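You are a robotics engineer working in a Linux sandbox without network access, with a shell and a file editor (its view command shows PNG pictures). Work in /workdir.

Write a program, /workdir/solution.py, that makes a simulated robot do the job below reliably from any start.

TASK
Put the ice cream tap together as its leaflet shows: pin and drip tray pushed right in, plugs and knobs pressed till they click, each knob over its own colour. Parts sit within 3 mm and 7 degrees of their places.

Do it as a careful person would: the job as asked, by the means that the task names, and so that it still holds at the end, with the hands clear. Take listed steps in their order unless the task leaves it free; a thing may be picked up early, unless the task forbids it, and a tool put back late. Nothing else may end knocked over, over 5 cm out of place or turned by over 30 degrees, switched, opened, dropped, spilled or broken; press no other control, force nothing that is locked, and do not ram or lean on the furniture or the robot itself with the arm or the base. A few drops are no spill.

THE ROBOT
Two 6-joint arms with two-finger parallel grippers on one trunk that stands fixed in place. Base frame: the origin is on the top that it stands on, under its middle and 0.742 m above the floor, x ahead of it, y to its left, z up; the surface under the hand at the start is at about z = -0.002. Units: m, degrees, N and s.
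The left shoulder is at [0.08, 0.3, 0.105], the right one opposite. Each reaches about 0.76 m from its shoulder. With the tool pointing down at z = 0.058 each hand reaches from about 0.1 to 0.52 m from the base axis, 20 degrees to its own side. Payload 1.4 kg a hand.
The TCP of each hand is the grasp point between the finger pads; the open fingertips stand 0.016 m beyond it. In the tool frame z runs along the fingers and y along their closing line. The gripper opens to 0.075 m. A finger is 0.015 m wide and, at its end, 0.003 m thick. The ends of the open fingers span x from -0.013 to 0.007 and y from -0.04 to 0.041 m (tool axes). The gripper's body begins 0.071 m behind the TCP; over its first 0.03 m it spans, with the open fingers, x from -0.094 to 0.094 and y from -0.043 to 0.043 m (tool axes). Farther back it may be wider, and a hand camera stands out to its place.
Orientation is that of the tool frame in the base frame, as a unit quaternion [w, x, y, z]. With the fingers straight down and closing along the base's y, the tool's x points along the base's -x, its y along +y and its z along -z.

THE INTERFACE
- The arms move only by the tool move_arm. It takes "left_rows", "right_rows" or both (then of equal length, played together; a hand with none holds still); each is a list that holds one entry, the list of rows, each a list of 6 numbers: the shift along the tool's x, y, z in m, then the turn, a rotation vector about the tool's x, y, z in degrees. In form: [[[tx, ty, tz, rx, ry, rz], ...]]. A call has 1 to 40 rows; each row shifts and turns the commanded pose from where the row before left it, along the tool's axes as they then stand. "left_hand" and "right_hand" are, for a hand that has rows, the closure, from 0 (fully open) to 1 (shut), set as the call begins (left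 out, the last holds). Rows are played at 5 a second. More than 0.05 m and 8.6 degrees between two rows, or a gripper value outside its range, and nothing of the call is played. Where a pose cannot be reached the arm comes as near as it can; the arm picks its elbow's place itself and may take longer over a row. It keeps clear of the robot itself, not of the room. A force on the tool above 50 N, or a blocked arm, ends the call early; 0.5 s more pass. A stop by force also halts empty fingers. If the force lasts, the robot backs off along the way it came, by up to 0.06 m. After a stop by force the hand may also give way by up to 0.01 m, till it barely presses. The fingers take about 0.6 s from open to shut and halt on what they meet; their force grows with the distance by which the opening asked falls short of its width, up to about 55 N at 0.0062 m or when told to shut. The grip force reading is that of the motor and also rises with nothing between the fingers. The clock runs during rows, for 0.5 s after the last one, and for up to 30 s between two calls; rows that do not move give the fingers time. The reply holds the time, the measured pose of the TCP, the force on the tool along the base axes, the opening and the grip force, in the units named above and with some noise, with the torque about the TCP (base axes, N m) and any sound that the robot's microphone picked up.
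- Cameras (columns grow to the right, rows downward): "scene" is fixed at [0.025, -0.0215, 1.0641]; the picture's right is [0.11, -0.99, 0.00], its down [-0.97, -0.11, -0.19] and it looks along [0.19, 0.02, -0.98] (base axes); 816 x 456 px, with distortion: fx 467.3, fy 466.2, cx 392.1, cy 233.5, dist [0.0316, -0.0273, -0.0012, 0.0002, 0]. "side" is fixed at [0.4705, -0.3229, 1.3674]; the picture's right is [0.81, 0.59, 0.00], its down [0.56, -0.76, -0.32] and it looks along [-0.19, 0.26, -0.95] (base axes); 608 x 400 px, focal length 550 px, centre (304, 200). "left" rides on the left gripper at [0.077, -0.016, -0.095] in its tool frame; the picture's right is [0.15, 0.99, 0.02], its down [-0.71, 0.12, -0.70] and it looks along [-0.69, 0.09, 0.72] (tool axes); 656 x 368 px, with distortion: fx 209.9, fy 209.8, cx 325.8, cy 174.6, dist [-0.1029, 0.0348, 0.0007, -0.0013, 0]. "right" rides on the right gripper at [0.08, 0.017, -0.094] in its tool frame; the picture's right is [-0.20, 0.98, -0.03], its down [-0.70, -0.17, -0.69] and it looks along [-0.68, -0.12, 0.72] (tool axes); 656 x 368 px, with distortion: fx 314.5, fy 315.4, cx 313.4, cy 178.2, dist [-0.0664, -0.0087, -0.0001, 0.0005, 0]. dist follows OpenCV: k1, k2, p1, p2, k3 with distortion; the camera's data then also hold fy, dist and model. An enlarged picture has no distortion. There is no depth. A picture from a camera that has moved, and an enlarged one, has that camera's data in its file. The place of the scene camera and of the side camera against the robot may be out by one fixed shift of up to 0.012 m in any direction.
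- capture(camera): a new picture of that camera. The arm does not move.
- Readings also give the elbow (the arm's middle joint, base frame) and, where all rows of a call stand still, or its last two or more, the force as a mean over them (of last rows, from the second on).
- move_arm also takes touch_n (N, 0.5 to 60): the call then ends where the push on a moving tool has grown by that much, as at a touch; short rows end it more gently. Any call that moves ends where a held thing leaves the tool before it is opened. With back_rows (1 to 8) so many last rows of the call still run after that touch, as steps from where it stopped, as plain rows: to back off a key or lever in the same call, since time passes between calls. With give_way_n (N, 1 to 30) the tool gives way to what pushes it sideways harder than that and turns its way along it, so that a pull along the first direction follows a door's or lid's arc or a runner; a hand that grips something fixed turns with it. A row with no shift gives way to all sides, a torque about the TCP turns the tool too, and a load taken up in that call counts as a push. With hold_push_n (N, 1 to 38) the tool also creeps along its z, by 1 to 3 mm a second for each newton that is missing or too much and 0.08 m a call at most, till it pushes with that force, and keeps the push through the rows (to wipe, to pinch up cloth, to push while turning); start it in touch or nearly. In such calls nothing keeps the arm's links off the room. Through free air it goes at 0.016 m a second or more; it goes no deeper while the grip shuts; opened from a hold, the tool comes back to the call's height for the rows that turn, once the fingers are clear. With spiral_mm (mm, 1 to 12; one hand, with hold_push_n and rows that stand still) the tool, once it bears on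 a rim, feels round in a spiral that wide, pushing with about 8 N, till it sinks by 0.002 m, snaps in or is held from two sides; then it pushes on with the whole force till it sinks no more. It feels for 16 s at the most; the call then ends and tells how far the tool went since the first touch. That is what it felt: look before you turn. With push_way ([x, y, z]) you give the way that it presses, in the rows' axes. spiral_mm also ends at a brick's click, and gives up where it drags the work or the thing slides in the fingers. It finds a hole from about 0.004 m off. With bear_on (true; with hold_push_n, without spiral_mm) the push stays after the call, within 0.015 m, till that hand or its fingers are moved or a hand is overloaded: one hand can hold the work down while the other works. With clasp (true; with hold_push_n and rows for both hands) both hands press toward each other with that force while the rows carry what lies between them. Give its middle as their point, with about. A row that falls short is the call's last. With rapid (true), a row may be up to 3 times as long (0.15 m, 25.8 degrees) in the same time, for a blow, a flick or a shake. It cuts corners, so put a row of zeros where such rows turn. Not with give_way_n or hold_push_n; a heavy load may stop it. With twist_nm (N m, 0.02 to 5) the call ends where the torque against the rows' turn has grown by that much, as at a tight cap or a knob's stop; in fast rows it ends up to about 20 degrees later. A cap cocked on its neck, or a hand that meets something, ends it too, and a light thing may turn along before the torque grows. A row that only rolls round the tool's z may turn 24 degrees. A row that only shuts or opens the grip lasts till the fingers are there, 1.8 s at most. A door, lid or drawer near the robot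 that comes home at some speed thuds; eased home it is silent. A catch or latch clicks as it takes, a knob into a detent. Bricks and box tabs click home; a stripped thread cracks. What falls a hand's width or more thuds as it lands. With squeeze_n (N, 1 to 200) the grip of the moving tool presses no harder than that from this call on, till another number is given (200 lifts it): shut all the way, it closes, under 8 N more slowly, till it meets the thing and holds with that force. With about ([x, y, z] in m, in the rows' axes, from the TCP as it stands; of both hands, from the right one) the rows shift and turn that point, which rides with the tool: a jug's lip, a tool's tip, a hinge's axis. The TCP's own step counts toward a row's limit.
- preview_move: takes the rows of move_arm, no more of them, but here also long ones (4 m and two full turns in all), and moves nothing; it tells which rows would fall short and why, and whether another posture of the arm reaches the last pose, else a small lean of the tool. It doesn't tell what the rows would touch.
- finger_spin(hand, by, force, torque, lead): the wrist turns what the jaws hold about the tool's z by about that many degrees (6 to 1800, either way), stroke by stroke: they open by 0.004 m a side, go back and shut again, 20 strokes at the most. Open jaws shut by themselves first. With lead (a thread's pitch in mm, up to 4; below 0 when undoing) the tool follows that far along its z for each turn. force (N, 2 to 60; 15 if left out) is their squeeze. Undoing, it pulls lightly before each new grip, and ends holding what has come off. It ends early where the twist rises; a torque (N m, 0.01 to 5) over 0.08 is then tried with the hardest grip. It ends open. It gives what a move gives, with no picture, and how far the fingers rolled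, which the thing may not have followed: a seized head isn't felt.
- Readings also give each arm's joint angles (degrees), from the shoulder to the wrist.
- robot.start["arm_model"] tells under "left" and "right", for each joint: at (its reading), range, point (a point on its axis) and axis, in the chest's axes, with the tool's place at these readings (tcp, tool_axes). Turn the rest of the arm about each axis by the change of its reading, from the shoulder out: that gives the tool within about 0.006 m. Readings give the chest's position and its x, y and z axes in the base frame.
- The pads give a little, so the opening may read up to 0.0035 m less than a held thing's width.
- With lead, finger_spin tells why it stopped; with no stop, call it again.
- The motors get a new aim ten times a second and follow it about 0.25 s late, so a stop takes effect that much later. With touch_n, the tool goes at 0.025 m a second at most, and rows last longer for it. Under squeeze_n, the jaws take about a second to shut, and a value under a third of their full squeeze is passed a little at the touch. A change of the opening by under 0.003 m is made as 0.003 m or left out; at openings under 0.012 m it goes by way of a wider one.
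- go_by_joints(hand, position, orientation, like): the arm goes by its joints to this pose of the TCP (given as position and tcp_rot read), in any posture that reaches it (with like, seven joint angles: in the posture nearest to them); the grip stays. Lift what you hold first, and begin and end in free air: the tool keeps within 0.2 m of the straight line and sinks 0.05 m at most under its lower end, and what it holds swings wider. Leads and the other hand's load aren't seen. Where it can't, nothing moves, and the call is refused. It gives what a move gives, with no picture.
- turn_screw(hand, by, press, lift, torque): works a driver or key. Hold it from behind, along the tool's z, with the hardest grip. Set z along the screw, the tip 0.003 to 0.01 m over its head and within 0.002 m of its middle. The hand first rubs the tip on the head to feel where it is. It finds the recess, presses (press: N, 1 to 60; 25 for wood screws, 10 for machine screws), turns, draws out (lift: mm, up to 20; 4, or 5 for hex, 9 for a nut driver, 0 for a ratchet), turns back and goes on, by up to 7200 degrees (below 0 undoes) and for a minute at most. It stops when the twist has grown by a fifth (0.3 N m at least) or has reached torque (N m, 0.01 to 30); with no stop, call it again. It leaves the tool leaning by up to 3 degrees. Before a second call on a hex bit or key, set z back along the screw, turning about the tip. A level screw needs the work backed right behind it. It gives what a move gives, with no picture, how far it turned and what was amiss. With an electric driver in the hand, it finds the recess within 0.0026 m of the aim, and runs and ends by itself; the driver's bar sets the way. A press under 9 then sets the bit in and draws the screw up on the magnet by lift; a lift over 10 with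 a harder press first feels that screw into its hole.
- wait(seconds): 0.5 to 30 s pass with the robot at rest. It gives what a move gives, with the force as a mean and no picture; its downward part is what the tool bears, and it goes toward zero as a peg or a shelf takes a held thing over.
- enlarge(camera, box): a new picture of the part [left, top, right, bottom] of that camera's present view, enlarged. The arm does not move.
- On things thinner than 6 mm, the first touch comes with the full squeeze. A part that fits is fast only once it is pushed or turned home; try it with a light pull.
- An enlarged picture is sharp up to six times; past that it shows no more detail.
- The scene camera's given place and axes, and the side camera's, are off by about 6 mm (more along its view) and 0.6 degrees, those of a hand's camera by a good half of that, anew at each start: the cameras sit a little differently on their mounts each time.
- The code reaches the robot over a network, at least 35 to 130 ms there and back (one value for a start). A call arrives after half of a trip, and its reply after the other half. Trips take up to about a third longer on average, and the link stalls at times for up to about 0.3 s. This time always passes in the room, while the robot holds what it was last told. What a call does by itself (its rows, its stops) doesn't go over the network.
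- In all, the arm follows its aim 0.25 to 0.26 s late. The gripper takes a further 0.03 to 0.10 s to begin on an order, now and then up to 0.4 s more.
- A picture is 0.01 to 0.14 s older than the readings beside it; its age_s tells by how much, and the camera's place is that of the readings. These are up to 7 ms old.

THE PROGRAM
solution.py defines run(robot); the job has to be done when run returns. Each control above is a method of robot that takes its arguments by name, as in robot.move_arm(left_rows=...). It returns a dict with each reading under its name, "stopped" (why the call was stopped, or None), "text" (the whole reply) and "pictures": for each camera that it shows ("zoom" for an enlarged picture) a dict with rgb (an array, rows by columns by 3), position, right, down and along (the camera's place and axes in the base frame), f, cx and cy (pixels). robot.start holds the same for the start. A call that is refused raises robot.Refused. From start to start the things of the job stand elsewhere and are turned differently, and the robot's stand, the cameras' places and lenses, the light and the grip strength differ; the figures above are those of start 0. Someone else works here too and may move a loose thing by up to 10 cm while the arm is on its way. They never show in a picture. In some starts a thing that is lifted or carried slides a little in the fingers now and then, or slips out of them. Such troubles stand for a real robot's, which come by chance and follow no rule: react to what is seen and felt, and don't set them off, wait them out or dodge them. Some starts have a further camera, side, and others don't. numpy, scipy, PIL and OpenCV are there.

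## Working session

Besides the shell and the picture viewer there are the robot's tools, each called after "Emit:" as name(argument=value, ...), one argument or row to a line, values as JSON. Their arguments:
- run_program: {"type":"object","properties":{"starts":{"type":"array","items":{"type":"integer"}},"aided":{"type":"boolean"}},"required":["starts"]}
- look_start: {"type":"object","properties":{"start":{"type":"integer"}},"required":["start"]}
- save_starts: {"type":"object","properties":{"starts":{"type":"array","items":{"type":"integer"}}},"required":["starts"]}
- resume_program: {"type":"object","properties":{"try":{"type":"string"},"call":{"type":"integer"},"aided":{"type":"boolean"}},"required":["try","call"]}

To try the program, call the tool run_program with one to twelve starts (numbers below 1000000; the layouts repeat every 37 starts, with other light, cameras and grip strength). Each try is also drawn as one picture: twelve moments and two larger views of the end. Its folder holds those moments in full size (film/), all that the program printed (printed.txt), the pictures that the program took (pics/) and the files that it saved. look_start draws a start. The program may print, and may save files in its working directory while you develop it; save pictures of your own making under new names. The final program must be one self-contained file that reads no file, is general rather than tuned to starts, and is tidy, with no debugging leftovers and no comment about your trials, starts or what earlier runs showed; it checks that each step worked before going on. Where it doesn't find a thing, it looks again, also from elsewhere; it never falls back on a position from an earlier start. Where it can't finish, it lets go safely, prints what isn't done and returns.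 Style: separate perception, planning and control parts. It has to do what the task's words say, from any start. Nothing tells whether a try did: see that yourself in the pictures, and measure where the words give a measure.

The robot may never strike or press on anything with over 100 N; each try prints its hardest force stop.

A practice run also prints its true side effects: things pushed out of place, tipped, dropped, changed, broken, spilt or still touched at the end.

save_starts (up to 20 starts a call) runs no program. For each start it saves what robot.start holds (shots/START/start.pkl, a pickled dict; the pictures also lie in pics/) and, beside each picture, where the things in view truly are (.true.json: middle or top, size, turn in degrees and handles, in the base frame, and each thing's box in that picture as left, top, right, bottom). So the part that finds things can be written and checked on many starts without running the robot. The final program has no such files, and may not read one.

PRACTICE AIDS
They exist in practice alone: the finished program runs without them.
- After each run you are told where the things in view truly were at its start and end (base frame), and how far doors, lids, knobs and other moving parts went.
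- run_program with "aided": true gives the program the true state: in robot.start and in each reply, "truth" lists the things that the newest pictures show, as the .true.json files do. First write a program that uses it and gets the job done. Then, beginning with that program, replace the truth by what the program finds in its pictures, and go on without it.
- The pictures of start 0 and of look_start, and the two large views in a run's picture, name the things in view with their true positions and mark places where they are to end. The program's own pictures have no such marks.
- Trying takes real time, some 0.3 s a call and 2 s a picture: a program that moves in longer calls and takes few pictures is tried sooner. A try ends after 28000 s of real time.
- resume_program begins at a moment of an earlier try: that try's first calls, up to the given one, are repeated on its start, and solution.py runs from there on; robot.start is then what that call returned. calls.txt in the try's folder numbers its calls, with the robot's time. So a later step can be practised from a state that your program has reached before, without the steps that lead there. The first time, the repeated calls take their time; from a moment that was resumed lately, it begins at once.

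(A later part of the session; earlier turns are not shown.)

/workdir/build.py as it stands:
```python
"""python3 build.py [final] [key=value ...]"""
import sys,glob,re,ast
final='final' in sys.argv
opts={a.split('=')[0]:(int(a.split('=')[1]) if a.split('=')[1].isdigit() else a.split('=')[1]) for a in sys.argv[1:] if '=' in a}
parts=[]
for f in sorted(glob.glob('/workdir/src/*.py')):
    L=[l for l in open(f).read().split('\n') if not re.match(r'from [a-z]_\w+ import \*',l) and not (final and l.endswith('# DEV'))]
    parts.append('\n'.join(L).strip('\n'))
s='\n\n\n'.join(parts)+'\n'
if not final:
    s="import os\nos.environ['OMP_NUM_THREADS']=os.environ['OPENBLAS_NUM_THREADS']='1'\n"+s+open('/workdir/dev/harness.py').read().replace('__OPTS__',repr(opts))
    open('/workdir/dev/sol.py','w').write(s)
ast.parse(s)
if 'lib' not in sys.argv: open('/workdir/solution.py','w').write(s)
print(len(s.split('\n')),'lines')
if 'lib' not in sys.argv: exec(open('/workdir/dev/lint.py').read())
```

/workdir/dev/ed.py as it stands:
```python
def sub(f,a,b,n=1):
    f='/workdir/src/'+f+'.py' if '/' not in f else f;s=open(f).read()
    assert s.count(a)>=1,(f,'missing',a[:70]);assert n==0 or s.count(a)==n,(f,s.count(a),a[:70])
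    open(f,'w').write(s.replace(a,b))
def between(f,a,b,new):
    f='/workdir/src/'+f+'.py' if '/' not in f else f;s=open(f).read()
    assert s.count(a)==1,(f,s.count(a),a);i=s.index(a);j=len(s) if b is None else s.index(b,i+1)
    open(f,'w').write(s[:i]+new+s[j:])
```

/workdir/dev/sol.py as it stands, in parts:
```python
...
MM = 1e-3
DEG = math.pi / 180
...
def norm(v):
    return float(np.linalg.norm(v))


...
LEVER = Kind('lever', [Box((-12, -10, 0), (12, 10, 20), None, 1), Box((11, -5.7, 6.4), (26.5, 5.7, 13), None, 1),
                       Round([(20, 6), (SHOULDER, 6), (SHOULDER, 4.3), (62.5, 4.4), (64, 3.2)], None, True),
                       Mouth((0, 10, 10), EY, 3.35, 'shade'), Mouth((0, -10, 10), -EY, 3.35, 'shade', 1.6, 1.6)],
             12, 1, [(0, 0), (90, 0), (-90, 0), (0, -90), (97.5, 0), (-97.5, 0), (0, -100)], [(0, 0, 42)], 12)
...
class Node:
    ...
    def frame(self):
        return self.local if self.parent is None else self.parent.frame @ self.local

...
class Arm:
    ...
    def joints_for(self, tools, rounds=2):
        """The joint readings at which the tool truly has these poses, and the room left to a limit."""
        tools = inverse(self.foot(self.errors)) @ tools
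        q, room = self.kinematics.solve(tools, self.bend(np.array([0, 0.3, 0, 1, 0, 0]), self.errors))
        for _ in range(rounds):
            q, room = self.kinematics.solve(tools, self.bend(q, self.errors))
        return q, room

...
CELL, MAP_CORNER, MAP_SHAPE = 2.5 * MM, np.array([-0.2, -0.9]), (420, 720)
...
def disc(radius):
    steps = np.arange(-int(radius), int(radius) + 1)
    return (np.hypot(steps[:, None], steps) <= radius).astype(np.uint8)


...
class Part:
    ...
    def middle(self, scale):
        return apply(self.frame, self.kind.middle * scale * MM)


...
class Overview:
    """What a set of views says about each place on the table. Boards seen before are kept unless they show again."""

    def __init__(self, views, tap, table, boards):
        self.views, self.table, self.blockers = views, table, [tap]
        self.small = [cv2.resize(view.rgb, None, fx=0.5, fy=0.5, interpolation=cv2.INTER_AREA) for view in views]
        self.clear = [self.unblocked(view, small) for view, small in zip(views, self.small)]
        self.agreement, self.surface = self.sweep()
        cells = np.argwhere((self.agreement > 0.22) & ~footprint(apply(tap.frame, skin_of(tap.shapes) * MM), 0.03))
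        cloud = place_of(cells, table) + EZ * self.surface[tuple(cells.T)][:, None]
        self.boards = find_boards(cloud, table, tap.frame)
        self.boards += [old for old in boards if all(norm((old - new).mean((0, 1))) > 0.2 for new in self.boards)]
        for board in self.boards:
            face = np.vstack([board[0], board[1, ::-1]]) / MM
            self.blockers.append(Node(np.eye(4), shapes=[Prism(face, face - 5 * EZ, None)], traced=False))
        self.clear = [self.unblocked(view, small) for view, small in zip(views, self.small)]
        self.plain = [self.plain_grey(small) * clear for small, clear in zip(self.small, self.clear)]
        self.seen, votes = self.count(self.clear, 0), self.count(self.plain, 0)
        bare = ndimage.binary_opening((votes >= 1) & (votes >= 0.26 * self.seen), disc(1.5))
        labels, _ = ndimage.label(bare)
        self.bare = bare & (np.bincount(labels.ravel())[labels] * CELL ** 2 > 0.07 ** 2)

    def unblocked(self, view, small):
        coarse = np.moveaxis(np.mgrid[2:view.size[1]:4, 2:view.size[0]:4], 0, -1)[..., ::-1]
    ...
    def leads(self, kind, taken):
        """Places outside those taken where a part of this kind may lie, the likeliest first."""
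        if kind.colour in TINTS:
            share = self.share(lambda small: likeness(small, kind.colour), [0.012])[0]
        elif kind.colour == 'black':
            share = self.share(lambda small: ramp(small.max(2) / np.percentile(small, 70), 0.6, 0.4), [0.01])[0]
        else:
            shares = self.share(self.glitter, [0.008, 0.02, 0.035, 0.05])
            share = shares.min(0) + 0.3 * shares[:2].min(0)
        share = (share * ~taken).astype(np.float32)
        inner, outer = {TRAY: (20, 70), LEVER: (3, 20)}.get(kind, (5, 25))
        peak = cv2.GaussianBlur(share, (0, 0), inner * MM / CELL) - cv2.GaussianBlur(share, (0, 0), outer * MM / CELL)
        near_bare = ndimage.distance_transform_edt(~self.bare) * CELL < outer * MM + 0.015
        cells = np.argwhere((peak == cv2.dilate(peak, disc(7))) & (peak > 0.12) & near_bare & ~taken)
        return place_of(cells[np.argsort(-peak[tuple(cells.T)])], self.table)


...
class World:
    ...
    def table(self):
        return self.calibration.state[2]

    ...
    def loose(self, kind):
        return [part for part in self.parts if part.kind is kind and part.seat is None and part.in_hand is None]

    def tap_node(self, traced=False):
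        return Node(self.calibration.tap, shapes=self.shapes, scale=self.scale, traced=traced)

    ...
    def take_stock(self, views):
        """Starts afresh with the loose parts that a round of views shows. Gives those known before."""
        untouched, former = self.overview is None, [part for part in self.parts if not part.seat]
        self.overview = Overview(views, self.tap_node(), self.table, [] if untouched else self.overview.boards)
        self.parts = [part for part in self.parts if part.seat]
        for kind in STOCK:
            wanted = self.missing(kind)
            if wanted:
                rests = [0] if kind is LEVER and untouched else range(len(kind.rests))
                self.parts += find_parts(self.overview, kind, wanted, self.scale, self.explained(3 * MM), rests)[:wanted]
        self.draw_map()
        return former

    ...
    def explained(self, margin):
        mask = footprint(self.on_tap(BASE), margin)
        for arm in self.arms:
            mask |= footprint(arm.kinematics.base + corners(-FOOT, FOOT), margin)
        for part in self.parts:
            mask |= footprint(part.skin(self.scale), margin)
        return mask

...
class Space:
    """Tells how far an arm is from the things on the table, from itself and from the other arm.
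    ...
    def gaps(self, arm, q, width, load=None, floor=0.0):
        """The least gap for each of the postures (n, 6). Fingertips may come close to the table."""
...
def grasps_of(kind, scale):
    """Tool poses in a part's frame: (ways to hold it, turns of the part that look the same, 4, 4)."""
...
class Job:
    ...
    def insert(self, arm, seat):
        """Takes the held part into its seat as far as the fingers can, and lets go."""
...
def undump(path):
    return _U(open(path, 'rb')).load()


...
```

View /workdir/tmp/m.png

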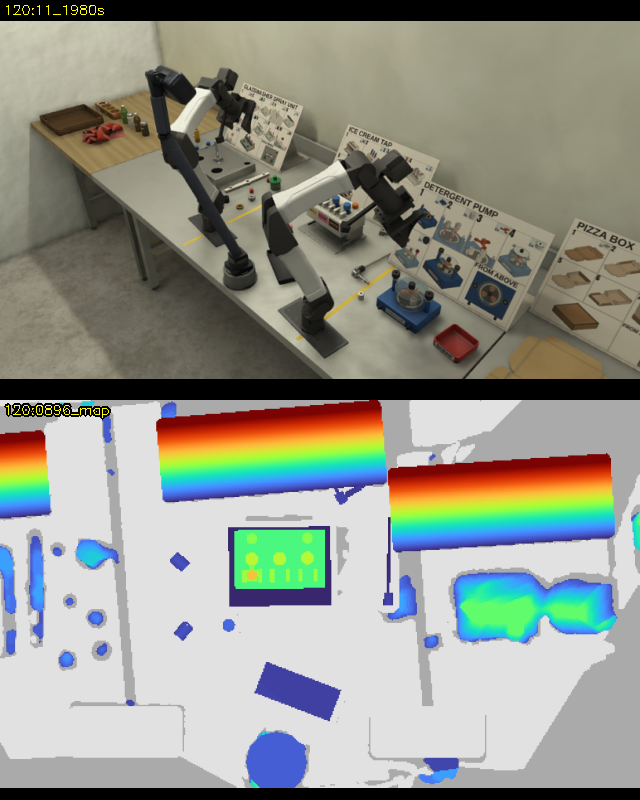

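```bash
cd /workdir && sed -n 55,130p src/c_models.py && cat > dev/t_lev6.py <<'E'
import sys; sys.path.insert(0,'/workdir/dev')
from sol import *
w=undump('/workdir/tmp/w120.pkl')
p=w.loose(LEVER)[0]
print(p.frame.round(2))
g=grasps_of(LEVER,w.scale).reshape(-1,4,4)
tools=p.frame@g
arm=w.arms[1]
slant=np.abs(tools[:,2,1])
q,room=arm.joints_for(tools,1)
for s in (0.3,0.6,0.8):
    ok=(slant<s)&(room>2*DEG)&(np.abs(q[:,4])<78*DEG)&(tools[:,2,2]<-0.3)
    print(s,ok.sum())
    for trim,lee in ((0,0),(8,5),(14,18)):
        sp=Space(w,p,lee*MM,trim*MM)
        if ok.any():
            gp=sp.gaps(arm,q[ok],0.02); print('  ',trim,lee,gp.max())
E
python3 dev/t_lev6.py
```

```text
    `grips` are the points at which to pinch it, and `width` is its width there."""

    def __init__(self, name, shapes, middle, fold, rests, grips, width):
        self.name, self.shapes, self.fold = name, shapes, fold
        self.grips, self.width = np.array(grips, float), width
        self.colour = next((shape.colour for shape in shapes if shape.colour not in (None, 'shade')), None)
        self.skin = skin_of(shapes)
        outlines = np.concatenate([shape.edges(900 * level(k * math.pi / 3), 4)[0] for shape in shapes for k in range(3)])
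        self.cover = outlines[np.unique(np.floor(outlines / 11), axis=0, return_index=True)[1]]
        self.middle = middle * EZ
        self.radius = float(np.linalg.norm(self.skin - self.middle, axis=1).max())
        self.rests = [rot_about(1, y * DEG) @ rot_about(0, x * DEG) for x, y in rests]
        self.turns = spin(np.arange(fold) * 2 * math.pi / fold)

    def resting(self, rest, place, yaw, scale):
        """Its pose when it lies with its middle over a place on the table."""
        turn = rot_about(2, yaw) @ self.rests[rest]
        lift = -((self.skin - self.middle) @ self.rests[rest][2]).min()
        return pose(turn, place + (EZ * lift - turn @ self.middle) * scale * MM)

    def twin(self, scale):
        """The change of its pose that is hardest to see: a round part's ends swapped, any other turned half round."""
        return pose(rot_about(0, math.pi), EZ * self.skin[:, 2].max() * scale * MM) if self.fold == ROUND else spin(math.pi)

    def yaws(self, rest, step):
        """The turns on the table in which it looks different."""
        upright = abs(self.rests[rest][2, 2]) > 0.9
        return spaced(0, 2 * math.pi / (self.fold if upright else 1), step)


ROUND = 24
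VALVE = Kind('valve', [Round([(0, 10.9), (1.8, 12.9), (56.4, 12.9), (56.4, 5.9), (69, 5.9), (69, 12.9), (84.9, 12.9),
                              (86.2, 11.6)], 'blue'), Stripe(10.4, 12.9), Stripe(40.4, 12.9)],
             43, ROUND, [(0, 0), (0, 90)], [(0, 0, 76)], 26)
PLUG = Kind('plug', [Round([(0, 7), (1, 7.9), (22.3, 7.9), (22.3, 10.8), (37.5, 10.8), (38.5, 9.8)], 'orange')],
            21, ROUND, [(0, 83), (0, 0), (0, 180)], [(0, 0, 30.5)], 21.6)
KNOBS = {flavour: Kind(flavour + ' knob', [Round([(0, 12.1), (0.4, 12.5), (30, 12.5), (34, 8.5)], flavour, True),
                                           Mouth((0, 0, 0), -EZ, 5.7, None)],
                       17, ROUND, [(0, 90), (0, 0), (0, 180)], [(0, 0, 17)], 25)
         for flavour in FLAVOURS}
LEVER = Kind('lever', [Box((-12, -10, 0), (12, 10, 20), None, 1), Box((11, -5.7, 6.4), (26.5, 5.7, 13), None, 1),
                       Round([(20, 6), (SHOULDER, 6), (SHOULDER, 4.3), (62.5, 4.4), (64, 3.2)], None, True),
                       Mouth((0, 10, 10), EY, 3.35, 'shade'), Mouth((0, -10, 10), -EY, 3.35, 'shade', 1.6, 1.6)],
             12, 1, [(0, 0), (90, 0), (-90, 0), (0, -90), (97.5, 0), (-97.5, 0), (0, -100)], [(0, 0, 42)], 12)
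LEVER_BERTH = [Round([(25, 10), (68, 10)], None)]
PIN = Kind('pin', [Round([(0, 1.6), (6, 3), (149.5, 3)], None), Prism(octagon(9.9, 149.5), octagon(9.9, 174), 'black')],
           162, 8, [(0, 87.5)], [(0, 0, 162), (0, 0, 166)], 18.3)
TRAY = Kind('drip tray', [Box((-34, -80.3, 0), (34, 80.3, 20.5), 'black', 3.5, creases=False)],
            10, 2, [(0, 0)], [(-32.5, y, 14) for y in (0, -25, 25)], 3.2)
STOCK = {TRAY: 1, VALVE: 3, PLUG: 2, **dict.fromkeys(KNOBS.values(), 1), PIN: 1, LEVER: 3}


class Seat:
    """A part's place in the tap, and the way into it. Counted back from home, the part first meets the
    tap at `entry`, stays in by itself from `caught` on, and is let go at `release`. `lead` is its end
    that goes in first; `tail` is where it is pushed. It is carried in `lift` above what it will lie on."""

    def __init__(self, kind, place, way, entry, caught, release, lead, tail, axes=None, clicks=False, lift=0.0):
        self.kind, self.place, self.way, self.axes, self.clicks = kind, np.array(place, float), way, axes, clicks
        self.entry, self.caught, self.release, self.lift = entry, caught, release, lift
        self.lead, self.tail = np.array(lead, float), np.array(tail, float)
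        across = EX if way[1] else EY
        self.sideways = np.array([across, np.cross(way, across) * (kind.fold > 2)])
        self.part, self.done, self.clicked = None, False, False


def leaflet_steps(flavours):
    """The seats, step by step as the leaflet shows them."""
    return [[Seat(VALVE, (0, y, TOP - 52), -EZ, 52, 40, 0, (0, 0, 0), (0, 0, 86)) for y in ROWS],
            [Seat(PLUG, (PLUG_X, y, TOP - 22.3), -EZ, 22.3, 17, 7.5, (0, 0, 0), (0, 0, 38.5), clicks=True)
             for y in ROWS[::2]],
            [Seat(LEVER, (HINGE_X, y, TOP), EX, 25, 2.5, 0, (20, 0, 10), (-12, 0, 12), lift=0.7) for y in ROWS],
            [Seat(PIN, (HINGE_X, 73.3, TOP + HINGE_Z), EY, 149.5, 12, 7, (0, 0, 0), (0, 0, 174), rot_about(0, math.pi / 2))],
            [Seat(KNOBS[flavour], (HINGE_X, y, TOP + 56.2), -EZ, 8, 4.5, 2, (0, 0, 0), (0, 0, 34), clicks=True)
             for y, flavour in zip(ROWS, flavours)],
            [Seat(TRAY, (-43, 0, PLATE), EX, 50, 43.5, 42, (34, 0, 10), (-34, 0, 11), lift=2.0)]]
[[ 0.86  0.07  0.51  0.52]
 [ 0.52 -0.11 -0.85 -0.12]
 [-0.    0.99 -0.13  0.01]
 [ 0.    0.    0.    1.  ]]
0.3 4
   0 0 -0.01
   8 5 -0.01
   14 18 -0.01
0.6 9
   0 0 -0.01
   8 5 -0.01
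   14 18 -0.01
0.8 16
   0 0 -0.01
   8 5 -0.01
   14 18 -0.01
```

```bash
cd /workdir && cp /tmp/src_027/h_planning.py /tmp/h027.py && diff /tmp/h027.py src/h_planning.py; cp /tmp/h027.py src/h_planning.py; python3 build.py lib; cat dev/harness.py | sed -n 1,200p | grep -n "def slim" -A14
```

```text
269,270c269,271
< def table_costs(space, arm, tools, width):
<     """The cost of gripping something on the table in each of these poses, coming with the fingers that wide."""
---
> def table_costs(space, arm, tools, width, steepest=0.3):
>     """The cost of gripping something on the table in each of these poses, coming with the fingers that wide.
>     Their closing line may slope by `steepest`."""
273,274c274,275
<     upright = tools[slant < 0.3]
<     costs[slant < 0.3] = space.costs(arm, np.array([upright, backed_off(upright, HOVER)]), width)
---
>     upright = tools[slant < steepest]
>     costs[slant < steepest] = space.costs(arm, np.array([upright, backed_off(upright, HOVER)]), width)
379c380
<             costs = table_costs(space, arm, tools, width + 2 * spare) + (lift > 0) + (margin < ROOMY)
---
>             costs = table_costs(space, arm, tools, width + 2 * spare, 0.3 if trim < 8 else 0.6) + (lift > 0) + (margin < ROOMY)
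3030 lines
39:def slim(world):
40-    w = copy.copy(world)
41-    if w.overview: w.overview = types.SimpleNamespace(blockers=w.overview.blockers, boards=getattr(w.overview, "boards", []))
42-    return w
43-
44-
45-def checkpoint(job):
46-    o = job.world.overview
47-    job.world.overview = slim(job.world).overview
48-    job.at = H.t
49-    dump('ck', job)
50-    job.world.overview = o
51-    log('CHECKPOINT real %.0f cpu %.0f pics %d' % (time.time() - H.t0, time.process_time(), H.pics))
52-    if H.seats >= H.opts.get('stop', 999) or H.t > H.opts.get('tmax', 2600): raise SystemExit
53-    H.seats += 1
```

```bash
cd /workdir && cat > dev/t_new.py <<'E'
import sys,glob; sys.path.insert(0,'/workdir/dev')
from sol import *
fs=sorted(glob.glob(sys.argv[1]+'/dbg/*_survey.pkl'))
once=np.zeros(MAP_SHAPE,bool); ims=[]
for f in fs:
    w,views=undump(f)
    o=Overview(views,w.tap_node(),w.table,[] if w.overview is None else w.overview.boards)
    new=once&~o.bare&(o.seen>=2)
    once|=o.bare
    ex=w.explained(3*MM)
    im=np.zeros(MAP_SHAPE+(3,),np.uint8); im[o.bare]=200; im[new]=(0,0,255); im[ex]=(255,0,0)
    ims.append(im[100:320,160:560][::-1,::-1])
    np.savez('/workdir/tmp/new_%s.npz'%f.split('/')[-1][:4],new=new,ex=ex,bare=o.bare)
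while len(ims)%2: ims.append(ims[0]*0)
cv2.imwrite('/workdir/tmp/m.png',np.vstack([np.hstack(ims[i:i+2]) for i in range(0,len(ims),2)]))
E
time python3 dev/t_new.py runs/027_start120
```

```text
real	0m11.424s
user	0m15.070s
sys	0m1.144s
```

View /workdir/tmp/m.png

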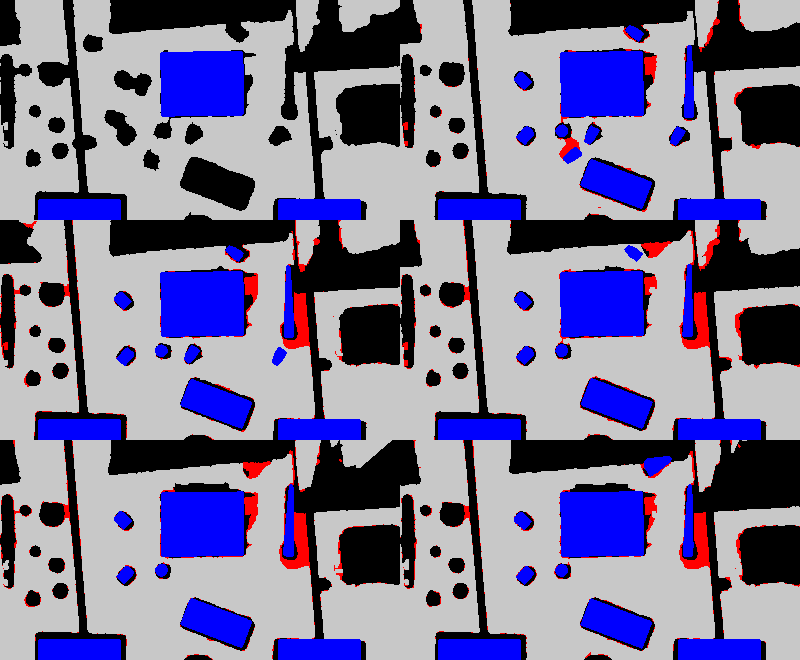

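```bash
cd /workdir && python3 - <<'E'
import sys; sys.path.insert(0,'dev')
from ed import sub
sub('f_table','''    """What a set of views says about each place on the table. Boards seen before are kept unless they show again."""

    def __init__(self, views, tap, table, boards):''','''    """What a set of views says about each place on the table. The boards of an earlier overview are kept
    unless they show again."""

    def __init__(self, views, tap, table, earlier):''')
sub('f_table','''        self.boards += [old for old in boards if all(norm((old - new).mean((0, 1))) > 0.2 for new in self.boards)]''',
'''        if earlier:
            self.boards += [old for old in earlier.boards if all(norm((old - new).mean((0, 1))) > 0.2 for new in self.boards)]''')
sub('f_table','''        self.bare = bare & (np.bincount(labels.ravel())[labels] * CELL ** 2 > 0.07 ** 2)
''','''        self.bare = bare & (np.bincount(labels.ravel())[labels] * CELL ** 2 > 0.07 ** 2)
        self.once_bare = self.bare | earlier.once_bare if earlier else self.bare
''')
sub('f_table','''        """Places outside those taken where a part of this kind may lie, the likeliest first."""''',
'''        """Places outside those taken where a part of this kind may lie, the likeliest first.
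        Places that were bare before count for more."""''')
sub('f_table','''        near_bare = ndimage''','''        newly_covered = ndimage.binary_opening(self.once_bare & ~self.bare & ~taken, disc(2.3))
        peak *= 1 + 2 * cv2.GaussianBlur(newly_covered.astype(np.float32), (0, 0), 2)
        near_bare = ndimage''')
sub('f_table','ndimage.distance_transform_edt(~self.bare) * CELL < outer','ndimage.distance_transform_edt(~self.once_bare) * CELL < outer')
sub('g_world','self.table, [] if untouched else self.overview.boards)','self.table, self.overview)')
sub('/workdir/dev/harness.py','boards=getattr(w.overview, "boards", []))','boards=w.overview.boards, once_bare=getattr(w.overview, "once_bare", np.zeros(MAP_SHAPE, bool)))')
E
python3 build.py lib; cat > dev/t_lev4.py <<'E'
import sys,glob; sys.path.insert(0,'/workdir/dev')
from sol import *
import sol
fs=sorted(glob.glob(sys.argv[1]+'/dbg/*_survey.pkl'))
w,views=undump(fs[0]); once=Overview(views,w.tap_node(),w.table,None).once_bare
plain=sol.match_part
def spy(kind,views,place,*a):
    t=time.time(); p=plain(kind,views,place,*a)
    if kind is LEVER: print('  ',place[:2],p.middle(w.scale),p.frame[2,:3].round(1),round(p.support,2),round(p.evidence),'%.0fs'%(time.time()-t),flush=True)
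    return p
sol.match_part=spy
for k in sys.argv[2:]:
    w,views=undump(fs[int(k)]); w.overview.once_bare=once
    print(fs[int(k)]); w.take_stock(views)
E
(python3 dev/t_lev4.py runs/027_start120 2 3 > tmp/a.txt & python3 dev/t_lev4.py runs/027_start120 4 5 > tmp/b.txt; wait); cat tmp/a.txt tmp/b.txt | awk '/survey/{n=0;print;next} n++<7'
```

```text
3036 lines
runs/027_start120/dbg/0498_survey.pkl
   [0.217 0.56 ] [0.227 0.554 0.008] [ 1.  0. -0.] 0.26 -25 3s
   [ 0.29  -0.233] [ 0.297 -0.232  0.008] [ 1. -0. -0.] 0.47 148 4s
   [ 0.447 -0.113] [ 0.448 -0.104  0.008] [1. 0. 0.] 0.34 -28 4s
   [ 0.413 -0.24 ] [ 0.438 -0.27   0.006] [ 0.  1. -0.] 0.27 -37 4s
   [0.268 0.012] [0.27  0.017 0.008] [-0.  0.  1.] 0.57 232 4s
   [ 0.508 -0.103] [ 0.514 -0.094  0.008] [-0. -0.  1.] 0.55 253 4s
   [ 0.157 -0.115] [ 0.14  -0.124  0.006] [-0. -1.  0.] 0.32 -48 4s
runs/027_start120/dbg/0687_survey.pkl
   [ 0.518 -0.14 ] [ 0.525 -0.129  0.007] [-0.   1.  -0.1] 0.48 176 4s
   [ 0.292 -0.23 ] [ 0.295 -0.23   0.009] [ 1.   0.  -0.2] 0.45 126 4s
   [ 0.442 -0.113] [ 0.454 -0.102  0.009] [ 1.   0.  -0.2] 0.3 -48 4s
   [0.32  0.678] [0.298 0.725 0.008] [-0. -0.  1.] 0.29 -12 3s
   [ 0.41  -0.238] [ 0.45  -0.273  0.008] [ 1. -0.  0.] 0.14 0 4s
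   [0.208 0.415] [0.203 0.418 0.008] [ 0. -0.  1.] 0.27 -94 4s
   [ 0.172 -0.073] [ 0.165 -0.082  0.009] [ 1.   0.  -0.2] 0.25 -95 4s
runs/027_start120/dbg/0776_survey.pkl
   [ 0.52 -0.13] [ 0.525 -0.13   0.008] [-0.   1.  -0.1] 0.51 199 4s
   [ 0.29  -0.233] [ 0.295 -0.23   0.01 ] [ 1.   0.  -0.2] 0.49 170 4s
   [0.217 0.56 ] [0.228 0.551 0.008] [1. 0. 0.] 0.29 -24 3s
   [ 0.447 -0.115] [ 0.417 -0.103  0.009] [ 1.  -0.  -0.2] 0.26 -48 4s
   [ 0.415 -0.238] [ 0.449 -0.27   0.009] [ 1.   0.  -0.2] 0.29 -2 4s
   [ 0.097 -0.19 ] [ 0.088 -0.204  0.009] [ 1.   0.  -0.2] 0.26 -60 4s
   [-0.08   0.002] [-0.053 -0.008  0.009] [0. 0. 1.] 0.29 -40 3s
runs/027_start120/dbg/0856_survey.pkl
   [ 0.518 -0.13 ] [ 0.525 -0.13   0.008] [-0.   1.  -0.1] 0.5 212 4s
   [ 0.292 -0.228] [ 0.295 -0.229  0.01 ] [ 1.   0.  -0.2] 0.47 148 4s
   [ 0.447 -0.113] [ 0.454 -0.101  0.01 ] [ 1.   0.  -0.2] 0.32 -59 4s
   [0.21  0.412] [0.205 0.417 0.008] [-0. -0.  1.] 0.3 -73 4s
   [ 0.413 -0.235] [ 0.436 -0.278  0.008] [ 1. -0.  0.] 0.33 -12 4s
   [ 0.102 -0.193] [ 0.087 -0.193  0.007] [ 0.  1. -0.] 0.3 -66 4s
   [ 0.155 -0.118] [ 0.139 -0.114  0.008] [ 0.  -1.  -0.1] 0.26 -63 4s
```

```bash
cd /workdir && rm -f runs/02[2-6]_*/dbg/*_{recognise,watch_held,watch_seated}.pkl; python3 build.py && cp -r src /tmp/src_029 && df -h . | tail -1
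```

```text
3036 lines
/dev/vda        252G   30G   53G  36% /
```

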